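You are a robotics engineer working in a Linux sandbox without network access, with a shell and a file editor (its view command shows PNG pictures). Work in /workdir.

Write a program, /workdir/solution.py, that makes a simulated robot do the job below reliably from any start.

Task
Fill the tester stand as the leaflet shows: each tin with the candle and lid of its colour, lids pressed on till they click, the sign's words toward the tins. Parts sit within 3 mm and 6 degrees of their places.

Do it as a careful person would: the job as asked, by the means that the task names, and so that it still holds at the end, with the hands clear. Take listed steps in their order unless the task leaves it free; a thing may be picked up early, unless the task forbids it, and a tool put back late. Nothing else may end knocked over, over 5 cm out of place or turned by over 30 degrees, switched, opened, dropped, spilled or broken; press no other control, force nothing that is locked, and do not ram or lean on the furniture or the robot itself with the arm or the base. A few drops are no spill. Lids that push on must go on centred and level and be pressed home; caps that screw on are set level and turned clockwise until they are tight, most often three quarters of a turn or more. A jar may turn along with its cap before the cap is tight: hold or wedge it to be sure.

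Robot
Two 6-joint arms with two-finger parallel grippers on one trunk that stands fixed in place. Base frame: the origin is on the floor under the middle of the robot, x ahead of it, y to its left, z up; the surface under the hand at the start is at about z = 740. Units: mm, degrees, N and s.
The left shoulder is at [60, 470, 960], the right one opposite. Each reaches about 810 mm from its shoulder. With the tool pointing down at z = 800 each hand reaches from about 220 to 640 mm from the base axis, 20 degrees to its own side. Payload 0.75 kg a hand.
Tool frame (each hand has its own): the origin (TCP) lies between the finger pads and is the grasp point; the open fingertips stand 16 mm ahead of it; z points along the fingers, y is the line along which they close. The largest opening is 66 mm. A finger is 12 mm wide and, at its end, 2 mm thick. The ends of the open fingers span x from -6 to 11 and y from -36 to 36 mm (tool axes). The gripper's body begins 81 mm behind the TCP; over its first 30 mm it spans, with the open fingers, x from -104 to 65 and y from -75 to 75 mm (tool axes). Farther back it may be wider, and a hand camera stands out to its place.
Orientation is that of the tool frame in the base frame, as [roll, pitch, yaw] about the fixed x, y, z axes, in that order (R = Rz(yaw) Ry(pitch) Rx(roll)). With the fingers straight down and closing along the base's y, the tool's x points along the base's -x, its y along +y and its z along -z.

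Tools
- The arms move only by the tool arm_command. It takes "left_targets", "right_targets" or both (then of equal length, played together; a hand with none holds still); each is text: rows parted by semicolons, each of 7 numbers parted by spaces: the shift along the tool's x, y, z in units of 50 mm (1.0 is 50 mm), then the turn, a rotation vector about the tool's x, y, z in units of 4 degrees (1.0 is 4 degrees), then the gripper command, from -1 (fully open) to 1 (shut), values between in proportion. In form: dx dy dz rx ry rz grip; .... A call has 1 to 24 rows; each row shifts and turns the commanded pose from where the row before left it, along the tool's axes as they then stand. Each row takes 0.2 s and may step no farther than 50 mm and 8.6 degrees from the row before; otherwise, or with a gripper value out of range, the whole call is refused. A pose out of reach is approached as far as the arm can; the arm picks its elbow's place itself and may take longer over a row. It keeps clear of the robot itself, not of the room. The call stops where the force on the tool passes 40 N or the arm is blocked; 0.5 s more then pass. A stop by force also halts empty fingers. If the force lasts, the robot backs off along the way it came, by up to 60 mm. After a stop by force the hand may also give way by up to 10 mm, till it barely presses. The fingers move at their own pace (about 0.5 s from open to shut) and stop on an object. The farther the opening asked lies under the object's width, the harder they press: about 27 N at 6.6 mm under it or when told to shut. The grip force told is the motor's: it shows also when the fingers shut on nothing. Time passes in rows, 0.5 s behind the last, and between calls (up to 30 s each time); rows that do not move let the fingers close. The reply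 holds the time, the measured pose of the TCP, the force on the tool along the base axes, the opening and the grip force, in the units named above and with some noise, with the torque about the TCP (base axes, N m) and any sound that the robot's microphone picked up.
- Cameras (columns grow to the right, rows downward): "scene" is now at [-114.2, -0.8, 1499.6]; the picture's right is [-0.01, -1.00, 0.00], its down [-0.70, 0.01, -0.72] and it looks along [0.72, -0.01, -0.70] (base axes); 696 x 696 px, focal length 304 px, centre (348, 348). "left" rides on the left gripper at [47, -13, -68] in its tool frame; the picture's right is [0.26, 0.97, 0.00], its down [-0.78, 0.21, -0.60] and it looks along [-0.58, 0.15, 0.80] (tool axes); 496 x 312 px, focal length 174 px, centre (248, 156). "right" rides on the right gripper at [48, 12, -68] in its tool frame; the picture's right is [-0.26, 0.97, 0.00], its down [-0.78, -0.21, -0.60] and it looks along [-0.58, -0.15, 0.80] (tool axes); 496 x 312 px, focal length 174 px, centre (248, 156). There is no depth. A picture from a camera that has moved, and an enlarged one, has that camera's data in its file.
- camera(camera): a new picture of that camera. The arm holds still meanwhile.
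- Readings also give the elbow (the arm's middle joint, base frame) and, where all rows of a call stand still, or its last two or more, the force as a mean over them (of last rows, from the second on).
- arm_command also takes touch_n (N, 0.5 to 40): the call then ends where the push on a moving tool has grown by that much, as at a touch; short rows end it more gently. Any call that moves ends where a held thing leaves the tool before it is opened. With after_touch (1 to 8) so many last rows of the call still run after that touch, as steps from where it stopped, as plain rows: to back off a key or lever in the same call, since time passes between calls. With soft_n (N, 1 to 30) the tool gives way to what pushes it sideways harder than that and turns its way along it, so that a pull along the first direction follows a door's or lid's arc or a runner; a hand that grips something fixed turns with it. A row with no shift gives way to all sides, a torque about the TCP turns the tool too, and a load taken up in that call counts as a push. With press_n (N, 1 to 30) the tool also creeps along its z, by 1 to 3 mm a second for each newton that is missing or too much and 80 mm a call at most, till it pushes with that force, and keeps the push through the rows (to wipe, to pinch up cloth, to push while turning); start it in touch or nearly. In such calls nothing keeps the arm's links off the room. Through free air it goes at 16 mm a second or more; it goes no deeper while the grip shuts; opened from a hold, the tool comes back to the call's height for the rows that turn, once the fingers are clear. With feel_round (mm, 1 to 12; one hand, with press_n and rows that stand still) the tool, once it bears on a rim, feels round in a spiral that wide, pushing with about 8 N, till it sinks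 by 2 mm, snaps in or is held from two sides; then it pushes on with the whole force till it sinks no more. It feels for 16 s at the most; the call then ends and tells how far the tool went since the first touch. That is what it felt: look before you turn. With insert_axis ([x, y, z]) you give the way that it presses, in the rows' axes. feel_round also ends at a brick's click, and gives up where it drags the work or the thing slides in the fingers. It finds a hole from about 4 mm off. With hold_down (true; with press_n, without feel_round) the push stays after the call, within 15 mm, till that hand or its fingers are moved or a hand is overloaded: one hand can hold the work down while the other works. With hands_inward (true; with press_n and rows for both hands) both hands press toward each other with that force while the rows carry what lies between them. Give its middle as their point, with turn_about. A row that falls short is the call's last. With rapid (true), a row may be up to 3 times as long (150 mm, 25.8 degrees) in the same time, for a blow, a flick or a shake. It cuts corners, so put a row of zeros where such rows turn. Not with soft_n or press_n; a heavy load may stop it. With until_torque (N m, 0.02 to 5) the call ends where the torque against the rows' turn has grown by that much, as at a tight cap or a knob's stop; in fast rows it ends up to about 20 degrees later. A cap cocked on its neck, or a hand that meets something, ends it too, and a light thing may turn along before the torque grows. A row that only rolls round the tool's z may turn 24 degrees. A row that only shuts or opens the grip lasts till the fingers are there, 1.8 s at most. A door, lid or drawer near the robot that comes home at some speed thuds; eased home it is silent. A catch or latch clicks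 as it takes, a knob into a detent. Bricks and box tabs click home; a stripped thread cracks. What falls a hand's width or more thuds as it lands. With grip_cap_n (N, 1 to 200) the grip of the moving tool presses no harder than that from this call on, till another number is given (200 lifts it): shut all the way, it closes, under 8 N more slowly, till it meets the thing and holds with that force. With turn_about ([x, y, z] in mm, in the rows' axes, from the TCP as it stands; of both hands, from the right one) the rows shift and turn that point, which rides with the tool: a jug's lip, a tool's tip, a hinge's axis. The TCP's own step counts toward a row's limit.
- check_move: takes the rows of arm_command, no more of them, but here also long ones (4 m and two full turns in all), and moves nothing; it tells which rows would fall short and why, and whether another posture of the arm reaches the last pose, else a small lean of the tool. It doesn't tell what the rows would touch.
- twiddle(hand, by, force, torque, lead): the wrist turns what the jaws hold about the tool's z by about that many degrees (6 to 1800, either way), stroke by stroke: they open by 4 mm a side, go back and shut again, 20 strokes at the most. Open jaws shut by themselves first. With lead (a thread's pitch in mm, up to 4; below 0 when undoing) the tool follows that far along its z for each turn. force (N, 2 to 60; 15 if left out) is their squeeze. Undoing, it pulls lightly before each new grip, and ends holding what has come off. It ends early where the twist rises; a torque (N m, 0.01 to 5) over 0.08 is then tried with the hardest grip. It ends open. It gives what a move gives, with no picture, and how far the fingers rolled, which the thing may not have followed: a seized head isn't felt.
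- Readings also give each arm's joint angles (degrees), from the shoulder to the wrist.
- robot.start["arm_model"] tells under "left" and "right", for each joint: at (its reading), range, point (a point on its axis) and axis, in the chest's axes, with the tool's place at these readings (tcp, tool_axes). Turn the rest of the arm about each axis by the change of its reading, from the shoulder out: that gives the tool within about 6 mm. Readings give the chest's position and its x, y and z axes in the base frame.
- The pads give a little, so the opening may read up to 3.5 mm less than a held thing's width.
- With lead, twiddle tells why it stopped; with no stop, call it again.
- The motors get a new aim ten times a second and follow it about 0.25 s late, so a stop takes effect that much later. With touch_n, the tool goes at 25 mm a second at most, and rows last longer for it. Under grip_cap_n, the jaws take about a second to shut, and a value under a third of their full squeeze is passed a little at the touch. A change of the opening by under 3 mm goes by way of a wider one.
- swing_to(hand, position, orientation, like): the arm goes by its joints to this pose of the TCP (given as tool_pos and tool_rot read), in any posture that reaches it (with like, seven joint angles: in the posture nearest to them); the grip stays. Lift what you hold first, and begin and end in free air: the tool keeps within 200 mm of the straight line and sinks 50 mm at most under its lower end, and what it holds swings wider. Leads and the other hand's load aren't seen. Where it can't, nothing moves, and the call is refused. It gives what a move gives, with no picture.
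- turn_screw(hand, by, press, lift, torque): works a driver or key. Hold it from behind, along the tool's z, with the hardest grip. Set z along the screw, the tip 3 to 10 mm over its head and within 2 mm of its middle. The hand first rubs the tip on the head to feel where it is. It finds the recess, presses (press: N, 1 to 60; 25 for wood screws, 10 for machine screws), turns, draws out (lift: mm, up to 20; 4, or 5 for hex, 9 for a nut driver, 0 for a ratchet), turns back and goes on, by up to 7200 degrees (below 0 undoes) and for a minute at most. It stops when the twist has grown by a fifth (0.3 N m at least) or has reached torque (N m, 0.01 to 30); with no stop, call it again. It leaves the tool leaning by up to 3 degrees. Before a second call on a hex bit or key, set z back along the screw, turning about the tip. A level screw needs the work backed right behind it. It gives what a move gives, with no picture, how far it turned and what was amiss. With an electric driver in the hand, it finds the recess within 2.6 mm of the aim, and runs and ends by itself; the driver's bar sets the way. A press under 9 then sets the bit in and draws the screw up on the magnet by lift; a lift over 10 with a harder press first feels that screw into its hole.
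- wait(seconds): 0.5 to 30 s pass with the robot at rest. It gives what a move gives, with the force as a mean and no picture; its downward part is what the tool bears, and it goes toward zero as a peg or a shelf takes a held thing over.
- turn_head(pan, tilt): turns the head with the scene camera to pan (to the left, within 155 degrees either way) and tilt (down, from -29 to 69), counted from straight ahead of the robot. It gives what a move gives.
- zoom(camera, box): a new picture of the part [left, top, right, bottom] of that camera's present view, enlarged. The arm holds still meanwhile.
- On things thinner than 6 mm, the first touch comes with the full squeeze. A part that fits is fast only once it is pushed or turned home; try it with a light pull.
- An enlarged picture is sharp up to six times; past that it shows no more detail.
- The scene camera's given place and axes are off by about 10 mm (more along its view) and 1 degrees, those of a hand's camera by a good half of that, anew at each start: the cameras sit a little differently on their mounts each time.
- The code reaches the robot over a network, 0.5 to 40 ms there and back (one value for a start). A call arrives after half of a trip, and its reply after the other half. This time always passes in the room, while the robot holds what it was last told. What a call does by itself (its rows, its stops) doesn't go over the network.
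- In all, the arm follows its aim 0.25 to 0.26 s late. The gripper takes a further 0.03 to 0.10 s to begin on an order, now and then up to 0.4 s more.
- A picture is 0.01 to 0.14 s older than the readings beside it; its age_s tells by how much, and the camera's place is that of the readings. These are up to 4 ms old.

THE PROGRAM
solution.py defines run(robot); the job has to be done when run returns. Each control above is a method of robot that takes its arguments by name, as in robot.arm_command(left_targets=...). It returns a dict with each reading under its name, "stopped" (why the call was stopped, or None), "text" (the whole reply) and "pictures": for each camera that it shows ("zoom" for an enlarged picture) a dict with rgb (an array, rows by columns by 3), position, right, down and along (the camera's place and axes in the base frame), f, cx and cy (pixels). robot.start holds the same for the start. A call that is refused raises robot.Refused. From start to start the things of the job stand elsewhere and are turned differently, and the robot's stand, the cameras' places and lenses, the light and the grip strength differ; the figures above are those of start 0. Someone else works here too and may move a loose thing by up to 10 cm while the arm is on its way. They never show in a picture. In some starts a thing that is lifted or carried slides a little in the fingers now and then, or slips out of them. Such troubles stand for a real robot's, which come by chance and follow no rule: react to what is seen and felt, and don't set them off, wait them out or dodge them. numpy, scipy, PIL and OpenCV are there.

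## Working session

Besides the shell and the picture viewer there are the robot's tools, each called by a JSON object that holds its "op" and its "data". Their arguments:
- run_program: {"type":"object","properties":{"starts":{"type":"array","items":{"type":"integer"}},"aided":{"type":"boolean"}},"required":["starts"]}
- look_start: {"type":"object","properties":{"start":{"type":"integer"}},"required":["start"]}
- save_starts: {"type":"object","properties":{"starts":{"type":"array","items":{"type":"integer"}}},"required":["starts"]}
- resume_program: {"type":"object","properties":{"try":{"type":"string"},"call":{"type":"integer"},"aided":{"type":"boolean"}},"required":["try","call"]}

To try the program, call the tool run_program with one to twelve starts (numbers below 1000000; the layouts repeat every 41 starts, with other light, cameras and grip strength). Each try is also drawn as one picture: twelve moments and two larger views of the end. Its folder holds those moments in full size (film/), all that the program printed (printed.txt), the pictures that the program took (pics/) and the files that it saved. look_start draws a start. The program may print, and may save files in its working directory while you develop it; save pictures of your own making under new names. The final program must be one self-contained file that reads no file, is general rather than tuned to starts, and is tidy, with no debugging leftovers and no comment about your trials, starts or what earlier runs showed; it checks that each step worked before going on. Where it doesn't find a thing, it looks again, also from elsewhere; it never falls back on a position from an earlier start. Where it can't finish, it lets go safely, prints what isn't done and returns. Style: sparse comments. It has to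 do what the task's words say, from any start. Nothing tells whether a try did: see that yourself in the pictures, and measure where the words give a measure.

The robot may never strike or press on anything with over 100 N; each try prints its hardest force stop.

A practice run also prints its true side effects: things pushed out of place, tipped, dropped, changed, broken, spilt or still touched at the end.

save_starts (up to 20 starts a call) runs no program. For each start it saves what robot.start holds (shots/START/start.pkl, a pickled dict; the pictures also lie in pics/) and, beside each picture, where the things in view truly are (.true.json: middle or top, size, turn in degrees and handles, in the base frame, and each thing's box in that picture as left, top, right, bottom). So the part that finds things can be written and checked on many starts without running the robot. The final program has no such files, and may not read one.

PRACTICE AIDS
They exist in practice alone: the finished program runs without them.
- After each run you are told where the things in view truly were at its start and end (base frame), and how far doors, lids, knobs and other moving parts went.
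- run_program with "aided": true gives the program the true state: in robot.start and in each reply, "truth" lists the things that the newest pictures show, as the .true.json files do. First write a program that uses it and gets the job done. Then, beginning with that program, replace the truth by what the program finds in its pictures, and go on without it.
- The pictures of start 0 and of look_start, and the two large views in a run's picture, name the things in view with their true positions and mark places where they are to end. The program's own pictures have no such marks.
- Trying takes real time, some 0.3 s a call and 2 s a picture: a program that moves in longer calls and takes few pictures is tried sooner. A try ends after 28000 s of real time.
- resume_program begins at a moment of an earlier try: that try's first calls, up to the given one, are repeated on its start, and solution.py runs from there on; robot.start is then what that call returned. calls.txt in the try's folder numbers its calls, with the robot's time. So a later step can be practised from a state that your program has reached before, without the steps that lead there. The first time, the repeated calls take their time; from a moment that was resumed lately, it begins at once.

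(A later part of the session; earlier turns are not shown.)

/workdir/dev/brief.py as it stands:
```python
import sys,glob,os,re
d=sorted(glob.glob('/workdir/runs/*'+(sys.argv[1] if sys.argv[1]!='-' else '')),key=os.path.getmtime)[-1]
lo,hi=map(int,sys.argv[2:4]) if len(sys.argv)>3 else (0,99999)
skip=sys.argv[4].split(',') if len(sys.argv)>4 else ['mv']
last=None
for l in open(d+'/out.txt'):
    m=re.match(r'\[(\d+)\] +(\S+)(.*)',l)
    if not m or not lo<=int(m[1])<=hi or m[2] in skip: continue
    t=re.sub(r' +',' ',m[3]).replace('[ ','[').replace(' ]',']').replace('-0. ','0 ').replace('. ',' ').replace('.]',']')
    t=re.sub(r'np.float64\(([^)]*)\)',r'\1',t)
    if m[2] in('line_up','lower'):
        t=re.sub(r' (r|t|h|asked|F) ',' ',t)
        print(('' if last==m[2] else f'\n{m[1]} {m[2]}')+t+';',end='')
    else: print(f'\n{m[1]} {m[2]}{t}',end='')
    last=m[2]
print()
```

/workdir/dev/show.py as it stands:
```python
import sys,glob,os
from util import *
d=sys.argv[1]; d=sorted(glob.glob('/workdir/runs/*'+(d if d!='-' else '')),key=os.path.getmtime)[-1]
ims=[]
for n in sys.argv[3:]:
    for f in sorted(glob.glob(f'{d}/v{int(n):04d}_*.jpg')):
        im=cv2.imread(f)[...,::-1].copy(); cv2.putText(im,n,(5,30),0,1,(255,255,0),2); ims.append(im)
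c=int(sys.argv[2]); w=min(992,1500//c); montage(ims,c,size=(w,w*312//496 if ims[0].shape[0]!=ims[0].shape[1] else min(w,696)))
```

```bash
cd /workdir/dev; python3 brief.py 039_start87 286 381 | cut -c1-170 | head -150
```

```text
287 look r [-0.1 0 -0.3 0.1 0 -0.1] 404 0.94 stand [-0.1 0.2 0 0 0 0] 199 0.99
287 inspect green lid [0.3 0.2 -0.2 0 0 -0] [0.85] z 786.8 tilt 0.0
287 CHECK green lid True [0.3 -0.2 0]
288 survey board:1.00/281(0.1) stand:0.95/170(0.4) sign:1.00/28(0.2) pink tin:0.00/0 purple tin:0.00/0 green tin:0.00/0 pink candle:0.00/0 purple candle:0.00/0 green cand
288 like 0.96 0.67 0.65 0.60 0.83 0.95 0.88 0.84 0.79 0.95
288 PICK sign right 30
290 look r [0.3 -0.2 0.9 0 -0.1 0] 311 0.93 sign [0.1 0.5 0 0 0 -0.9] 86 0.96
290 inspect sign [0 -0.1 0 0 0 -0] [0.85, 0.77] z 751.0 tilt 0.0
292 look r [0.3 -0.3 0.2 0 0 0] 284 0.9 sign [0.1 1.1 0 0 0 0.4] 88 0.91
292 inspect sign [0 0.1 0 0 0 0.1] [0.85, 0.77] z 751.0 tilt 0.0
292 line_up 0.4 -1.7 8.1; -0.2 -0.2 2.2; -0.2 0.6 -0.9; -0.2 0.6 25.8; -0.4 0.2 17.4; 1.1 0.8 11.0; 0.3 0.5 4.5; -0.5 0.5 0.2;
299 look r [0.5 -0.1 -0.2 0 0 0.1] 208 0.88 sign [0.5 1.2 0 0 0 0.2] 88 0.94
299 inspect sign [0 0.2 0 0 0 -0] [0.85, 0.77] z 751.0 tilt 0.0
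300 gripped 2.8 [-0.91 0 0.93]
302 held [1.3 -0.5 -0.1 -0.1 2.9 -0.3] [0.35, 0.63, 0.79]
302 look r [-0.2 -0.1 0 0.1 0.1 -0] 147 0.99
302 PUT sign True
304 held [-0.3 -0.1 0 0 0.2 0] [0.76, 0.82, 0.79]
304 look r [0.9 -0.2 -0.4 -0.2 0.2 -0.1] 283 0.92 stand [0.3 0.7 0 0 0 -0.2] 74 0.94
306 held [2.3 0 1.8 0.3 -0.3 0.1] [0.73, 0.63, 0.76]
306 look r [0.3 0 -0.2 -0.2 0.3 -0] 272 0.91 stand [0.5 -0.7 0 0 0 -0.1] 53 0.98
306 askew [0.03 0.12 -0.2]
306 line_up -0.4 -0.2 5.0; -1.4 -0.3 -1.0; -0.7 -0.3 -1.4; 0.5 -0.8 -2.1; -0.1 -0.6 -2.5;
311 lower 0.3 -0.4 12.1 11.0 1.5; 2.2 1.2 11.7 7.5 7.1;
314 !! {'the right tool went since the first touch': [0.2, 1.2, -4.1]}
315 felt [2.95 2.5 0] 6.706604786727979
315 lowered 6.7 
318 held [9.1 -0.2 -3.5 0.2 9.7 -0.2] [0.21, 0.54, 0.59, 0.66]
318 look r [0.6 0 -0.3 -0.1 0.1 -0] 266 0.89 stand [0.1 -0.1 0 0 0 -0.2] 47 0.91
318 askew [-9.89 -0.28 0.25]
321 held [0 0 0.1 0 0.1 0] [0.8, 0.85, 0.83]
321 look r [-0.1 0.5 -0.6 0.1 -0.1 -0.1] 289 0.87 stand [0 0.7 0 0 0 0.2] 55 0.85
321 askew [-0.34 -0.15 -0.18]
321 line_up -1.1 -1.9 6.1; -0.6 1.2 1.5; -0.7 2.1 -0.7; -0.1 -0.9 -0.8;
325 lower 1.0 -0.0 14.1 12.7 0.6; 1.5 0.7 11.2 9.2 2.6; 0.7 0.2 9.2 5.7 4.5; 1.7 0.7 9.1 5.5 -0.2; 2.2 0.7 9.1 2.0 4.0; 3.5 2.1 8.8 -1.5 6.2;
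333 !! {'the right tool went since the first touch': [2.8, 0.4, -3.9]}
334 felt [4.7 2.91 0] 4.276795920345208
334 lowered 4.3 
338 look r [-0.9 0.2 1 0.2 -0.1 0] 232 0.74 stand [-0.4 1.6 0 0 0 0.1] 41 0.89
338 relook r [-3 0.3 1.1 0.2 -0.6 0] 233 0.74 stand [-1.7 1.8 0 0 0 -0.1] 41 0.91
338 inspect sign [7.2 -5.7 -0.2 -5.9 -7.6 0.7] [0.07, 0.32, 0.23] z 758.8 tilt 9.6
338 CHECK sign False [0 0 0]
339 survey board:0.99/276(0.2) stand:0.95/177(2.6) pink tin:0.00/0 purple tin:0.00/0 green tin:0.00/0 pink candle:0.00/0 purple candle:0.00/0 green candle:0.00/0 pink lid
339 like 0.67 0.65 0.60 0.83 0.95 0.88 0.84 0.79 0.78
339 SCOUT sign
341 survey board:0.97/327(0.0) stand:0.94/215(0.1) pink tin:0.00/0 purple tin:0.00/0 green tin:0.00/0 pink candle:0.00/0 purple candle:0.00/0 green candle:0.00/0 pink lid
341 like 0.67 0.65 0.60 0.83 0.95 0.88 0.84 0.80 0.86
344 look r [-0.2 0 0.7 -0.3 0.1 0] 306 0.75 stand [0.9 -0.3 0 0 0 0] 87 0.97
344 relook r [0.3 1.4 0.7 -0.5 0.3 -0.2] 307 0.76 stand [1.2 0.8 0 0 0 -0.1] 87 0.99
344 inspect sign [5.1 -9.6 3.5 -16.9 -1 1] [0.2, 0.18, 0.6] z 762.5 tilt 16.9
344 CHECK sign True [10.9 3.5 16.9]
346 PICK sign left 40
349 look l [0.5 0.4 0.7 0.1 0.1 -0.2] 242 0.75 sign [-1 0.7 0.3 0.4 -2 0.3] 41 0.43
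349 relook l [1.9 0 0.1 0.1 0.4 -0.3] 295 0.94 sign [-5.4 0.5 0.5 3 2.3 -0.7] 83 0.81
349 RELOOK
349 inspect sign [-0.1 0.9 0.6 0 -0.1 -0] [0.85, 0.42] z 763.6 tilt 13.9
351 look l [0.1 0.4 -0.2 -0.1 0 -0] 359 0.96 sign [0 0.8 0.8 -0.5 -0.2 0.1] 118 0.9
351 inspect sign [0.1 -0.1 0.5 -0.5 -0.2 0] [0.85, 0.3] z 764.9 tilt 14.9
351 line_up 0.8 -0.1 4.8; 0.5 1.0 -0.6; 0.5 1.0 26.1; -1.1 0.0 17.5; -0.4 0.2 9.8; -0.4 0.2 2.4; -1.2 0.9 -2.1; -1.1 0.0 -3.2;
358 look l [-0.6 -0.5 0.4 0 -0.2 -0.1] 282 0.94 sign [-0.1 -1.2 0.7 -1.3 -0.4 -0] 104 0.96
358 inspect sign [0.2 -0.8 0.7 -1.3 -0.3 0.1] [0.85, 0.19] z 766.3 tilt 17.5
359 gripped 3.1 [-2 0 -2.17]
361 held [-1.5 -0.4 0 0.1 0.4 -0.9] [0.11, 0.96, 0.93]
361 look l [0 0.3 -0.4 0 0.1 0] 263 0.92
361 PUT sign True
363 held [0.4 0.5 -0.3 -0.1 0.5 1.1] [0.23, 0.81, 0.78]
363 look l [0.1 -0.7 0.7 -0.2 0.2 -0] 203 0.94 stand [-0.5 0.9 0 0 0 0.3] 50 0.88
365 held [0.3 0 -0.2 -0.1 0.3 0.5] [0.72, 0.83, 0.59]
365 look l [0 0.1 -0.1 0.2 0 0] 197 0.85 stand [0.2 0.4 0 0 0 0.3] 33 0.73
365 askew [0.78 -0.33 -0.52]
365 line_up -1.0 1.1 5.7; -0.7 1.9 0.7; 0.0 1.0 -1.6; -0.0 1.0 -2.1; 0.2 0.6 -1.9;
370 lower 1.5 -0.5 14.9 11.6 1.5; 2.4 -0.7 14.5 8.1 5.4;
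373 !! {'stopped': 'stopped in row 2 (left hand): it sank and bears again, or is held from two sides; the commanded pose is now the measured one', 'the left tool went sin
374 felt [3.97 -1.74 -0] 1.9424632664991606
374 lowered 1.9 
378 look l [0.2 0.1 1.1 -0.1 0 0] 263 0.78 stand [1.2 -1.9 0 0 0 -0.8] 57 1.0
378 relook l [0.4 0.5 1.2 -0.1 0.1 0.1] 265 0.79 stand [1.3 -1.5 0 0 0 -0.7] 53 0.96
378 inspect sign [0.8 0.6 -0.5 0.3 -2.5 0.1] [0.58, 0.66] z 758.5 tilt 2.5
378 CHECK sign True [1 -0.5 2.5]
381 survey board:1.00/315(0.1) stand:0.96/194(0.7) pink tin:0.00/0 purple tin:0.00/0 green tin:0.00/0 pink candle:0.00/0 purple candle:0.00/0 green candle:0.00/0 pink lid
381 like 0.67 0.65 0.60 0.83 0.95 0.88 0.83 0.81 0.84 0.79
```

```bash
cd /workdir/src; cat f_arm.py g_hand.py h_plan.py
```

```text
UPPER_ARM = np.array([59.55, 0.0, 300.0])
FOREARM, WRIST = 300.0, 199.74
CHAIN = ((EZ, 0 * EX), (EY, UPPER_ARM), (EY, FOREARM * EX), (EX, 0 * EX), (EY, 0 * EX), (EX, WRIST * EX))
FLANGE = np.array([[0.0, 0, 1], [0, 1, 0], [-1, 0, 0]])
JOINT_RANGE = np.array([[-120, -40, -59, -150, 14, -165], [120, 68.5, 70, 150, 122, 165]])
USUAL_LAGS = np.array([[-0.12, -2.4, -0.8, -0.2, -0.25, -0.2], [0.12, -0.25, 0.05, 0.2, 0.2, 0.2]])
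FIRST_DOUBT = np.diag(np.square([1.5, 1, 1.3, 2.5, 2.5, 4, 12, 12, 3, 1, 1, 1, 0.4, 0.4, 0.4]))
CUBE = lattice([-1] * 3, [1] * 3, 0.17)
ROW_SHIFT, ROW_TURN, MOST_ROWS = 50.0, 4.0, 24


def leaning(heading, lean):
    """The tool pointing down, its tip leaning out toward the heading."""
    return turn(heading * EZ) @ turn(-lean * EY) @ np.diag([-1.0, 1, -1])


def forward(joints):
    """The tool's pose from the shoulder, and its nudge per degree of each joint."""
    p, R, pivots, axes = np.zeros(3), np.eye(3), [], []
    for a, (axis, link) in zip(joints, CHAIN):
        pivots.append(p)
        axes.append(R @ axis)
        R = R @ turn(a * axis)
        p = p + R @ link
    return pose(p, R @ FLANGE), np.c_[np.radians(np.cross(axes, p - pivots)), axes].T


def inverse(T):
    x, y, z = T[:3, 3] - WRIST * T[:3, 2]
    upper, span, rise = norm(UPPER_ARM), norm([x, y, z]), np.arctan2(z, np.hypot(x, y))
    near, far = (np.arccos(min(1.0, (a * a + span * span - b * b) / (2 * a * span)))
                 for a, b in ((upper, FOREARM), (FOREARM, upper)))
    waist, shoulder, droop = np.degrees([np.arctan2(y, x), np.arccos(UPPER_ARM[0] / upper) - rise - near, far - rise])
    W = turn(-droop * EY) @ turn(-waist * EZ) @ T[:3, :3] @ FLANGE.T
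    wrist = np.arctan2(W[1, 0], -W[2, 0]), np.arccos(np.clip(W[0, 0], -1, 1)), np.arctan2(W[0, 1], W[0, 2])
    return np.array([waist, shoulder, droop - shoulder, *np.degrees(wrist)])


def between(A, B, shift, twist):
    """Poses on the straight way from A to B, in steps no longer than shift and twist."""
    x = offset(B, A)
    n = max(1, int(np.ceil(max(norm(x[:3]) / shift, norm(x[3:]) / twist))))
    return [nudged(A, x * (k + 1) / n) for k in range(n)]


class Arm:
    """Moves a tool to true poses, allowing for errors in the readings and for sticky joints."""

    def __init__(self, robot, side):
        self.robot, self.side = robot, side
        self.shoulder = np.add(robot.start['chest position'], robot.start['arm_model'][side]['point'][1])
        self.errors = np.zeros(15)  # of the joints, the shoulder's place and the tool's seat
        self.doubt = FIRST_DOUBT.copy()
        self.lags, self.band = USUAL_LAGS.copy(), USUAL_LAGS.copy()
        self.opening, self.sounds, self.joints = FULL_GAP, '', None
        self.read(robot.start)
        self.command = self.joints

    def read(self, reply):
        mirror = 1 if self.side == 'right' else -1
        joints = np.delete(reply[f'{self.side}_joint angles'], 2) * [mirror, 1, 1, mirror, 1, mirror] - 90 * np.eye(6)[2]
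        T, J = forward(joints)
        joints += np.linalg.pinv(J[:3]) @ (reply[f'{self.side}_tool_pos'] - self.shoulder - T[:3, 3])
        if self.joints is not None:
            self.doubt[9:, 9:] += spread(0.3, 0.08) * min(norm(joints - self.joints) / 30, 1)
        self.joints, self.reply = joints, reply
        self.sounds += reply.get('heard') or ''
        self.gap = reply[f'{self.side}_finger_gap']
        self.force = np.array(reply.get(f'{self.side}_mean force', reply[f'{self.side}_ft_force']))

    def seat(self):
        return nudged(pose(), self.errors[9:])

    def pose_at(self, joints):
        return shifted(forward(joints + self.errors[:6])[0], self.shoulder + self.errors[6:9]) @ self.seat()

    def joints_for(self, T):
        return inverse(shifted(T @ inv(self.seat()), -self.shoulder - self.errors[6:9])) - self.errors[:6]

    @property
    def tool(self):
        return self.pose_at(self.joints)

    def sensitivity(self):
        T, J = forward(self.joints + self.errors[:6])
        return np.c_[J, np.eye(6, 3), np.kron(np.eye(2), T[:3, :3])]

    def learn(self, T, cov):
        """Takes in that the tool was seen at T."""
        H = self.sensitivity()
        gain = self.doubt @ H.T @ np.linalg.inv(H @ self.doubt @ H.T + cov)
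        before = self.errors
        for _ in range(2):
            self.errors = before + gain @ (offset(T, self.tool) + H @ (self.errors - before))
        self.doubt = self.doubt - gain @ H @ self.doubt
        self.errors[9:] = offset(self.seat() @ inv(self.tool) @ T, pose())

    def strain(self, T):
        """How awkward a pose is; infinite if it is out of reach."""
        joints = self.joints_for(T)
        room = np.minimum(joints - JOINT_RANGE[0], JOINT_RANGE[1] - joints)
        if room.min() < 0:
            return np.inf
        tight = np.maximum(1 - room / [10, 5, 25, 30, 20, 30], 0)
        return tight ** 2 @ [1, 1, 7, 1, 2, 1] + 20 * tight[2] ** 8 + (joints[3] / 90) ** 2 + (joints[5] / 150) ** 2

    def heading(self, p):
        x, y, _ = p - self.shoulder
        return np.degrees(np.arctan2(y, x))

    def send(self, rows, **options):
        grip = 1 - 2 * self.opening / FULL_GAP
        text = '; '.join(' '.join(f'{v:.5f}' for v in (*x[:3] / ROW_SHIFT, *x[3:] / ROW_TURN, grip)) for x in rows)
        self.read(self.robot.arm_command(**{f'{self.side}_targets': text}, **options))
        trace_call(self, rows)  #DBG

    def drive(self, commands):
        """Plays joint commands. If the robot stops short, it holds the pose that it has reached."""
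        poses = [forward(self.command)[0]]
        for joints in commands:
            poses += between(poses[-1], forward(joints)[0], 48, 8.4)
        at, rows = poses[0], []
        was = self.command, self.joints  #DBG
        for T in poses[1:]:
            rows.append(offset(inv(at) @ T, pose()).round(1))
            at = at @ nudged(pose(), rows[-1])
        for k in range(0, len(rows), MOST_ROWS):
            self.send(rows[k:k + MOST_ROWS])
            if reason := self.reply['stopped']:
                self.stay()
                raise Setback(f'the {self.side} arm stopped: {reason}')
        self.command = inverse(at)
        keep('drive', self.side, *was, list(commands), self.command, self.joints, self.force, self.lags.copy(), sys._getframe(1).f_code.co_name, sys._getframe(2).f_code.co_name, bool(getattr(self, 'held', None)))  #DBG

    def follow(self, path):
        """Goes through true poses. Each joint is commanded ahead by the lag it last showed that way."""
        at, commands, way = self.joints, [self.command], np.full(6, -1)
        for T in path:
            goal = self.joints_for(T)
            moves = np.abs(goal - at) > [0.02, 0.03, 0.03, 0.12, 0.08, 0.3]
            way, at = np.where(moves, goal > at, way), np.where(moves, goal, at)
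            commands.append(np.where(moves, goal + self.lags[way, range(6)], commands[-1]))
        self.drive(commands[1:])
        lag = self.command - self.joints
        if (np.abs(lag - lag.clip(*USUAL_LAGS)) > [1, 1.8, 2, 1.8, 2, 2]).any():
            note('RESYNC', lag)  #DBG
            self.stay()
            return
        surprise = (way >= 0) * (lag - self.lags[way, range(6)])
        self.band = np.sort([*(self.lags + 0.5 * surprise), lag], 0)[::2]
        self.lags[way, range(6)] += 0.3 * surprise
        trace_follow(self, path[-1], way)  #DBG

    def line(self, T, step=20.0):
        self.follow(between(self.tool, T, step, 6))

    def creep(self, point, goal, free=True):
        """Brings a point of the tool to a goal nearby. A command that only shifts is followed most finely,
        and a joint stays put while its lag is within its band."""
        J, before = self.sensitivity()[:, :6], self.joints
        wrist = -np.linalg.solve(J[3:, 3:], J[3:, :3])
        effect = J[:3].T + np.cross(np.radians(J[3:].T), self.tool[:3, :3] @ point)
        wanted, best = goal - apply(self.tool, point), np.zeros(3)
        for size in (2.4, 0.5, 0.1):
            steps = best + size * CUBE
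            lag = self.command - self.joints + np.c_[steps, steps @ wrist.T]
            turns = lag - lag.clip(*self.band)
            cost = (turns @ effect - wanted) ** 2 @ [1, 1, 0.4] + 0.2 * (turns[:, 2] != 0) + 0.1 * norm(steps) ** 2
            best = steps[cost.argmin()]
        A = forward(self.command)[0]
        B = shifted(A, apply(forward(self.command + [*best, 0, 0, 0])[0], -WRIST * EZ) - apply(A, -WRIST * EZ))
        self.drive([inverse(T) for T in between(A, B, 5, 6)])
        if free:
            lag, turned = self.command - self.joints, self.joints - before
            self.band += 0.5 * (lag - self.band) * [turned < -0.08, turned > 0.08]
            self.band = np.sort([*self.band, lag], 0)[::2]
        trace_follow(self, self.tool, [-1] * 6)  #DBG

    def feel_in(self, way):
        """Lets the robot feel round for an opening and push on into it."""
        axis = way @ forward(self.command)[0][:3, :3]
        self.send([np.zeros(6)] * 2, press_n=4, feel_round=3, insert_axis=axis.tolist())
        self.stay()

    def grip(self, opening):
        self.opening = min(opening, FULL_GAP)
        self.send([np.zeros(6)] * 3)

    def swing(self, T):
        """Goes to a pose as read, which also makes the command known."""
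        self.command = inverse(shifted(T, -self.shoulder))
        orientation = Rotation.from_matrix(T[:3, :3]).as_euler('xyz', degrees=True)
        self.read(self.robot.swing_to(hand=self.side, position=T[:3, 3].tolist(), orientation=orientation.tolist()))
        trace_follow(self, self.tool, [-1] * 6)  #DBG

    def stay(self):
        """After the robot has moved or stopped by itself, commands the pose that it has reached."""
        with contextlib.suppress(self.robot.Refused):
            self.swing(shifted(forward(self.joints)[0], self.shoulder))
HAND_BODY = np.vstack([lattice(lo, hi, 30) for lo, hi in (([-24, -72, -111], [35, 72, -45]),
                                                          ([35, -40, -111], [65, 40, -68]),
                                                          ([-104, -25, -124], [-58, 25, -85]))])
TRUNK_EDGE = (183.0, 850.0)  # the robot keeps its hands out of the room behind this x and under this z


def hand_points(gap):
    """Points on the hand, and the room that each should keep."""
    fingers = np.vstack([finger_section(back, gap, side) for back in (0, 6, 12, 20, 30, 45) for side in (-1, 1)])
    return np.r_[fingers, HAND_BODY], np.r_[np.zeros(len(fingers)), np.full(len(HAND_BODY), 5.0)]


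def width_across(part, grasp):
    """The part's width between the fingers."""
    return 2 * np.abs(grasp[:2, 1]) @ SIGN_HALF if part.kind == 'sign' else 2 * part.radius


def clearance(X, margin, obstacles):
    return (np.min([X[..., 2] - TABLE_Z] + [t.distance(X) for t in obstacles], 0) - margin).min()


class Hand(Arm):
    """An arm with its gripper and camera."""

    def __init__(self, robot, side):
        super().__init__(robot, side)
        self.kit = self.held = self.held_width = self.in_hand = None
        self.calibrated = False
        view = View(robot.start['pictures'][side])
        self.mount = inv(self.tool) @ view.T
        self.home = pose([300, np.sign(self.shoulder[1]) * 600, 1000], leaning(0, 0))

    def picture(self):
        return View(self.robot.camera(camera=self.side)['pictures'][self.side])

    def screens(self):
        """Blocks that cover the hand and the forearm."""
        tool = self.tool
        wrist, elbow = apply(tool, -WRIST * EZ), np.array(self.reply[f'{self.side}_elbow'])
        return [Block(tool, box_solid([-108, -80, -230], [70, 80, -40])),
                Block(tool, box_solid([-30, -62, -45], [35, 62, 18 + (self.held.height if self.held else 0)])),
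                Block(pose(elbow, align(EZ, wrist - elbow)), box_solid([-50, -50, -60], [50, 50, 340]))]

    def calibrate(self):
        """Finds how the camera sits, and the arm's errors from looks at the board."""
        heading = self.heading(self.kit.board.p)
        out, looks = turn(heading * EZ) @ EX, {}
        for reach, z, twist, lean in ((330, 940, 0, -5), (400, 900, 35, 5), (430, 900, -35, 15)):
            self.line(pose([*(self.shoulder + reach * out)[:2], z], leaning(heading + twist, lean)), 40)
            looks[self.picture()] = self.reply
        self.find_mount(np.max([view.rgb for view in looks], 0))
        for view, reply in looks.items():
            self.read(reply)
            self.locate(view)
        self.calibrated = True

    def find_mount(self, rgb):
        """Fits the fingers' outline; blacking them out first hides their inner edges."""
        level, _ = cv2.threshold(rgb.max(2), 0, 1, cv2.THRESH_OTSU)
        nominal = self.mount  #DBG
        for black, method, reaches in ((0.8, search, (5, 3, 2)), (0.35, refine, (2, 2))):
            view = View({**self.robot.start['pictures'][self.side], 'rgb': np.maximum(rgb - black * level, 0)})
            view.T = self.mount
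            method(view, [Fingers(self.gap)], [], {view: spread([4, 4, 7], 0.5, view.T)}, reaches)
            self.mount = view.T
            note('mount', offset(view.T, nominal), round(refine(view, [Fingers(self.gap)], [], {view: spread(0.001, 0.001)}, (2,)).overall(), 2))  #DBG

    def blockers(self, tool):
        load = [Block(tool @ self.in_hand, self.held.solid)] if self.held else []
        return self.kit.obstacles() + finger_blocks(tool, self.gap) + load

    def match(self, view, target, doubt):
        """Fits the known things to the picture. Returns the fit and the poses of the view and the things."""
        things, H = self.kit.landmarks(), self.sensitivity()
        before = {t: t.T for t in things[1:] if not t.carrier}
        view.T, cov = self.tool @ self.mount, H @ doubt @ H.T + spread(0.7, 0.2)
        if np.trace(cov[3:, 3:]) > 1:
            search(view, things, self.blockers(self.tool), {view: cov})
        free = {view: cov, **{t: self.kit.play(t, 3.0 if t is target else 1.0) for t in before}}
        fit = refine(view, things, self.blockers(view.T @ inv(self.mount)), free, (6, 4, 2, 2))
        note('  look' if doubt is self.doubt else '  relook', self.side[0], offset(view.T @ inv(self.mount), self.tool).round(1), fit.total(), round(fit.overall(), 2), *([target.name, offset(target.T, before[target]).round(1), fit.count.get(target), round(fit.share.get(target, 0), 2)] if target else []))  #DBG
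        trace_picture(view, [fit, getattr(view, 'held_fit', None)], self.side[0] + 'x' * (doubt is not self.doubt))  #DBG
        poses = {body: body.T for body in free}
        for thing, T in before.items():
            thing.T = T
        return fit, poses

    def locate(self, view, target=None):
        """Finds the tool's true pose from the picture, and the target's.
        After a poor fit it tries again, with less trust in what it has learnt about the arm."""
        fit, poses = self.match(view, target, self.doubt)
        if fit.overall() < 0.8:
            doubt = self.doubt + 0.3 * FIRST_DOUBT
            wider_fit, wider_poses = self.match(view, target, doubt)
            if wider_fit.total() > 80 and wider_fit.overall() > max(0.7, fit.overall() + 0.15):
                note('RELOOK')  #DBG
                self.doubt, fit, poses = doubt, wider_fit, wider_poses
        if fit.total() > 40 and fit.overall() > 0.35:
            self.learn(poses[view] @ inv(self.mount), 4 * fit.cov[view] + spread(0.2, 0.06))
        else:
            fit = Fit()
        if fit.found(target):
            target.T = poses[target]
        view.T = self.tool @ self.mount
        return fit

    def see_held(self, view):
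        """Finds how the held part sits in the fingers; a poor fit is no reason to think that it has slid."""
        part, world, fingers = self.held, self.held.T, finger_blocks(pose(), self.gap)
        view.T, part.T = self.mount, self.in_hand
        results = [(refine(view, [part], fingers, {part: spread(0.001, 0.001)}, (2,)).merit(part), self.in_hand)]
        for scale, method in ((0.2, refine), (1, refine), (3, search)):
            if method is refine or best_first(results)[0][0] < 0.7:
                part.T, free = self.in_hand, {part: spread([3 * scale, 0.5, 3 * scale], [scale, 5 * scale, 0.7])}
                merit = method(view, [part], fingers, free, (8, 5, 3, 2)).merit(part)
                results.append((merit - 0.05 * scale + (0.06 if merit > 0.75 else -0.1), part.T))
        merit, T = best_first(results)[0]
        note('  held', offset(T, self.in_hand).round(1), [round(r[0], 2) for r in results])  #DBG
        part.T = T; view.held_fit = refine(view, [part], fingers, {part: spread(0.001, 0.001)}, (2,))  #DBG
        keep('held', view.rgb, view.T, view.f, view.centre, part.kind, part.colour, self.in_hand, T, self.tool, self.gap, self.kit.stand.T)  #DBG
        part.T = world
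        if merit < 0.25:
            raise Setback(f'the {part.name} is not in sight between the fingers')
        self.in_hand = T

    def look(self, target=None):
        view = self.picture()
        if self.held:
            self.check_grip()
            self.see_held(view)
        return view, self.locate(view, target)

    def inspect(self, view, part, guesses):
        """Sets the part to the best fit from some poses with their covariances; the first ones are preferred."""
        before, blockers, results = part.T, self.blockers(self.tool), []
        for part.T, cov in guesses:
            merit = refine(view, [part], blockers, {part: cov}, (8, 5, 3, 2)).merit(part)
            results.append((min(merit, 0.85) - 0.08 * bool(results), part.T))
        if best_first(results)[0][0] < 0.6:
            part.T = before
            fit = search(view, [part], blockers, {part: spread(10, 10)}, (8, 5, 3, 2))
            results.append((fit.merit(part) - 0.25, part.T))
        merit, part.T = best_first(results)[0]
        if part.kind == 'sign':
            merit += 0.3 * likeness(view, part, paint_mask(view, part), finger_blocks(self.tool, self.gap)) - 0.05
        T = part.T  #DBG
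        note('  inspect', part.name, offset(T, before).round(1), [round(r[0], 2) for r in results], 'z', T[2, 3].round(1), 'tilt', angle(T[:3, 2], EZ).round(1))  #DBG
        keep('inspect', view.rgb, view.T, view.f, view.centre, part.kind, part.colour, part.state, T, self.tool, self.gap, self.kit.stand.T)  #DBG
        if merit <= 0.45:
            part.T = before
        return merit > 0.45

    def grips(self):
        return self.gap > max(0.6 * self.held_width - 3, 1.0)

    def check_grip(self):
        if not self.grips():
            raise Setback(f'the {self.held.name} is not in the fingers')

    def meets_trunk(self, T):
        as_read = shifted(forward(self.joints_for(T))[0], self.shoulder)
        return (apply(as_read, hand_points(FULL_GAP)[0])[:, ::2] < TRUNK_EDGE).all(1).any()

    def outline(self):
        X, margin = hand_points(self.gap)
        if not self.held:
            return X, margin
        load = apply(self.in_hand, self.held.points)
        return np.r_[X, load], np.r_[margin, np.zeros(len(load))]

    def glide(self, A, B):
        """A straight way for the tool along which the joints turn evenly."""
        a, b = self.joints_for(A), self.joints_for(B)
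        n = int(max(norm(A[:3, 3] - B[:3, 3]) / 30, np.abs(b - a).max() / 5)) + 2
        shares = 0.5 - 0.5 * np.cos(np.linspace(0, np.pi, n + 1))
        return [pose(A[:3, 3] + s * (B - A)[:3, 3], self.pose_at(a + s * (b - a))) for s in shares]

    def travel(self, T):
        """Goes up, across and down to T, as low as the things on the way allow."""
        start, (X, margin) = self.tool, self.outline()
        routes = []
        for z in np.arange(min(start[2, 3], T[2, 3]), 1040, 12):
            A, B = (shifted(P, max(z - P[2, 3], least) * EZ) for P, least in ((start, 0), (T, 15)))
            across = self.glide(A, B)
            swept = np.array([apply(P, X) for P in across])
            room = min(clearance(swept, margin, self.kit.obstacles()), swept[..., 2].min() - BOARD_Z - 33)
            routes.append((min(room, 18) - 0.02 * z, between(start, A, 15, 6)[:-1] + across + between(B, T, 12, 6)))
            if room > 18:
                break
        self.follow(best_first(routes)[0][1])

    def facing(self, p, distance):
        """An easy pose in free air with the fingers pointing at p from that far, and its strain."""
        (X, margin), obstacles, poses = hand_points(FULL_GAP), self.kit.obstacles(), []
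        for lean in range(0, 60, 5):
            T = pose(p, leaning(self.heading(p), lean)) @ pose(-PINCH - distance * EZ)
            free = clearance(apply(T, X), margin, obstacles) > 12 and not self.meets_trunk(T)
            poses.append((self.strain(T) + ((lean - 10) / 22) ** 2 if free else np.inf, T))
        return min(poses, key=score_of)

    def leave_plane(self, T):
        """Steps aside if the camera would see the xz plane of T edge on."""
        y = apply(inv(T) @ self.tool, self.mount[:3, 3])[1]
        poses = [shifted(self.tool, (side - y) * T[:3, 1] + 10 * EZ) for side in (-60, 60)]
        goal = min(poses, key=self.strain)
        if abs(y) < 45 and self.strain(goal) < np.inf:
            self.opening = FULL_GAP
            self.line(goal, 12)

    def miss(self, aim, point):
        """How far a point of the tool lies beside aim's z axis, and how high on it."""
        x, y, height = apply(inv(aim) @ self.tool, point)
        self.rt = (apply(self.tool, point) - apply(aim, height * EZ)) @ turn(self.joints[0] * EZ)  #DBG
        return np.hypot(x, y), height

    def line_up(self, aim, point, height, tolerance, step=4.0):
        """Comes down aim's z axis to that height, and tells whether the point is on the axis."""
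        idle = self.force
        for _ in range(9):
            aside, now = self.miss(aim, point)
            note('     line_up r %.1f t %.1f h %.1f' % (*self.rt[:2], now - height))  #DBG
            if now < height + 1.2 and aside < tolerance:
                return True
            if (self.force - idle) @ aim[:3, 2] > 11:
                note('BLOCKED', self.force, idle)  #DBG
                break
            self.creep(point, apply(aim, max(min(height, now), now - step) * EZ))
        return False

    def lower(self, aim, point, floor, push):
        """Goes down aim's z axis to the floor, a click or about that many newtons. Returns the height.
        The soft arm spreads outward when it bears on something, so it is then drawn in as well."""
        asked = height = self.miss(aim, point)[1]
        idle, load, inward = self.force, 0, unit((self.shoulder - aim[:3, 3]) * [1, 1, 0])
        while height > floor + 0.7 and 'snap' not in self.sounds:
            bears = height > asked + 1.5 and load > 2
            asked = min(asked, height) - np.clip(height - floor, 1.5, 3.5)
            self.creep(point, apply(aim, asked * EZ) + 0.35 * bears * (height - asked) * inward, free=False)
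            aside, height = self.miss(aim, point)
            if aside > 2 and floor + 8 < height < asked + 1.5:
                note('RECENTRE', self.rt, height)  #DBG
                self.creep(point, apply(aim, (height + 1) * EZ), free=False)
            height, load = self.miss(aim, point)[1], (self.force - idle) @ aim[:3, 2]
            note('     lower r %.1f t %.1f h %.1f asked %.1f F %.1f' % (*self.rt[:2], height, asked, (self.force - idle) @ aim[:3, 2]))  #DBG
            if height - asked + load > 2 * push:
                break
        if height > asked + 2:
            self.creep(point, apply(self.tool, point), free=False)
        return height
GRIP_DEPTH = {'tin': 14.0, 'candle': 10.0, 'lid': 7.5, 'sign': 22.0}
LEANS = (0, 10, 17, 24, 30, 35, 40, 45, 50, 55, 60, 65, 78, 90, 102, 115, 125, 130, 135, 140, 150, 165)
CANDLE_DROP = 22.0


def grasp_on(part, heading, lean):
    """The tool's pose in the part's frame. The sign is pinched on the side that the hand comes from."""
    x, y, _ = -leaning(heading, lean)[:, 2] * (part.kind == 'sign')
    point = [18 * x, 4 * y * abs(np.cos(np.radians(lean))), part.height - GRIP_DEPTH[part.kind]]
    return pose(point, leaning(heading, lean)) @ pose(-PINCH)


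class Planner:
    """Chooses the hand and its poses for taking a part to a place."""

    def __init__(self, kit, hands, part):
        self.kit, self.hands, self.part = kit, hands, part
        self.obstacles = kit.obstacles([part])
        held = [(hand, inv(hand.in_hand), 0) for hand in hands if hand.held]
        headings = range(0, 360, 90 if part.kind == 'sign' else 360)
        self.holds = held + [(hand, grasp_on(part, heading, sense * lean), heading % 180 > 0)
                             for hand, heading, lean, sense in itertools.product(hands, headings, LEANS, (1, -1))]

    def spins(self, hand, T, grasp):
        """The grasps that are as good as this one, since the part is round."""
        if self.part.kind == 'sign':
            return [grasp]
        x, y, _ = np.cross(EZ, T[:3, 3] - hand.shoulder if upright(T) else T[:3, 2]) @ T[:3, :3]
        square = np.degrees(np.arctan2(y, x) - np.arctan2(grasp[1, 1], grasp[0, 1]))
        return [pose(R=turn((square + a) * EZ)) @ grasp for a in range(0, 360, 12 if upright(T) else 180)]

    def crowding(self, T, grasp, extra):
        X, margin = hand_points(min(width_across(self.part, grasp) + extra, FULL_GAP))
        X = apply(T @ grasp, X)
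        room = clearance(np.array([X + 3 * way_up(T), X + 25 * way_up(T)]), margin, self.obstacles)
        return 3 * max(1 - room / 6, 0) ** 2 if room > 0.5 else np.inf

    def awkwardness(self, hand, T, grasp):
        up = way_up(T) @ (T @ grasp)[:3, :3]
        if up[2] > -0.35:
            return np.inf
        lean = angle(up, -EZ)
        strain = max(hand.strain(shifted(T @ grasp, h * way_up(T))) for h in (0, 35))
        return strain + ((lean - 12) / 31) ** 2 + (up[0] > 0) * lean / 40

    def best_spin(self, hand, T, grasp, extra):
        best = np.inf, grasp
        for cost, g in sorted(((self.awkwardness(hand, T, g), g) for g in self.spins(hand, T, grasp)), key=score_of):
            if cost < best[0] and not hand.meets_trunk(T @ g):
                best = min(best, (cost + self.crowding(T, g, extra), g), key=score_of)
        return best

    def costs(self, T, extra):
        """What each hold costs with the part at T and the fingers that much wider."""
        return np.array([self.best_spin(hand, T, grasp, extra)[0] + penalty for hand, grasp, penalty in self.holds])

    def free_spots(self):
        """Poses at which the part can be set down, and what each costs; both hands reach the first ones best."""
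        kit, part, sign = self.kit, self.part, self.part.kind == 'sign'
        X = apply(kit.board.T, lattice([*(40 - BOARD_HALF), 0], [*(BOARD_HALF - 40), 0], 12)[::2])
        room = np.min([t.distance(X + 6 * EZ) for t in self.obstacles[1:]], 0) - (45 if sign else part.radius)
        far = np.max([norm(X - hand.shoulder) for hand in self.hands], 0)
        spots = []
        for k in np.argsort(far - 2 * np.minimum(room, 40)):
            if room[k] > 12 and all(norm(X[k] - p) > 40 for p in spots):
                spots.append(X[k])
        lying = [(9, part.centred(p + part.lying_rise * EZ, turn(yaw * EZ) @ turn(tip * EX)))
                 for p in spots[:4] for yaw in range(0, 360, 30) for tip in (90, -90)[:1 + sign]]
        if sign:
            return [(5, kit.holder.T @ pose(R=turn(a * EZ))) for a in (0, 180) if kit.holder] + lying
        return [(3, pose(p)) for p in spots[:4]] + lying

    def way_down(self):
        """Returns the grasp and the spot for setting the held part down."""
        hand, held, _ = self.holds[0]
        for _, spot in self.free_spots():
            cost, grasp = self.best_spin(hand, spot, held, 6)
            if cost < np.inf:
                return grasp, spot
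        raise Setback(f'there is nowhere to set the {self.part.name} down')

    def first_leg(self):
        """Returns the hand, the grasp as it is at either end, and a spot to set the part down at
        if it can't go straight to its place; or None if there is no way."""
        part = self.part
        goal = self.kit.place_of(part)[0] @ pose((part.kind == 'candle') * CANDLE_DROP * EZ)
        taking = np.where(range(len(self.holds)), np.inf, 0) if part.state == HELD else self.costs(part.T, 20)
        onward, stops = self.costs(goal, 6), np.full(len(self.holds), -1)
        spots, there = self.free_spots(), {}
        for k, (extra, spot) in 2 * list(enumerate(spots)):
            if extra + 1 + taking.min() < (taking + onward).min():
                if k not in there:
                    there[k] = self.costs(spot, 20)
                via = there[k] + extra + (there[k] + onward).min()
                onward, stops = np.minimum(via, onward), np.where(via < onward, k, stops)
        best = (taking + onward).argmin()
        self.total = (taking + onward)[best]  #DBG
        if (taking + onward)[best] == np.inf:
            return None
        hand, grasp, _ = self.holds[best]
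        spot = spots[stops[best]][1] if stops[best] >= 0 else None
        take = self.best_spin(hand, part.T, grasp, 20)[1]
        return hand, take, self.best_spin(hand, goal if spot is None else spot, grasp, 6)[1], spot
```

```bash
cd /workdir/dev; ls ../runs/039_start87 | grep -E '^(29|30|31|32|33|34)' ; python3 show.py 039_start87 2 302 306 318 321 338 344
```

```text
(no output)
```

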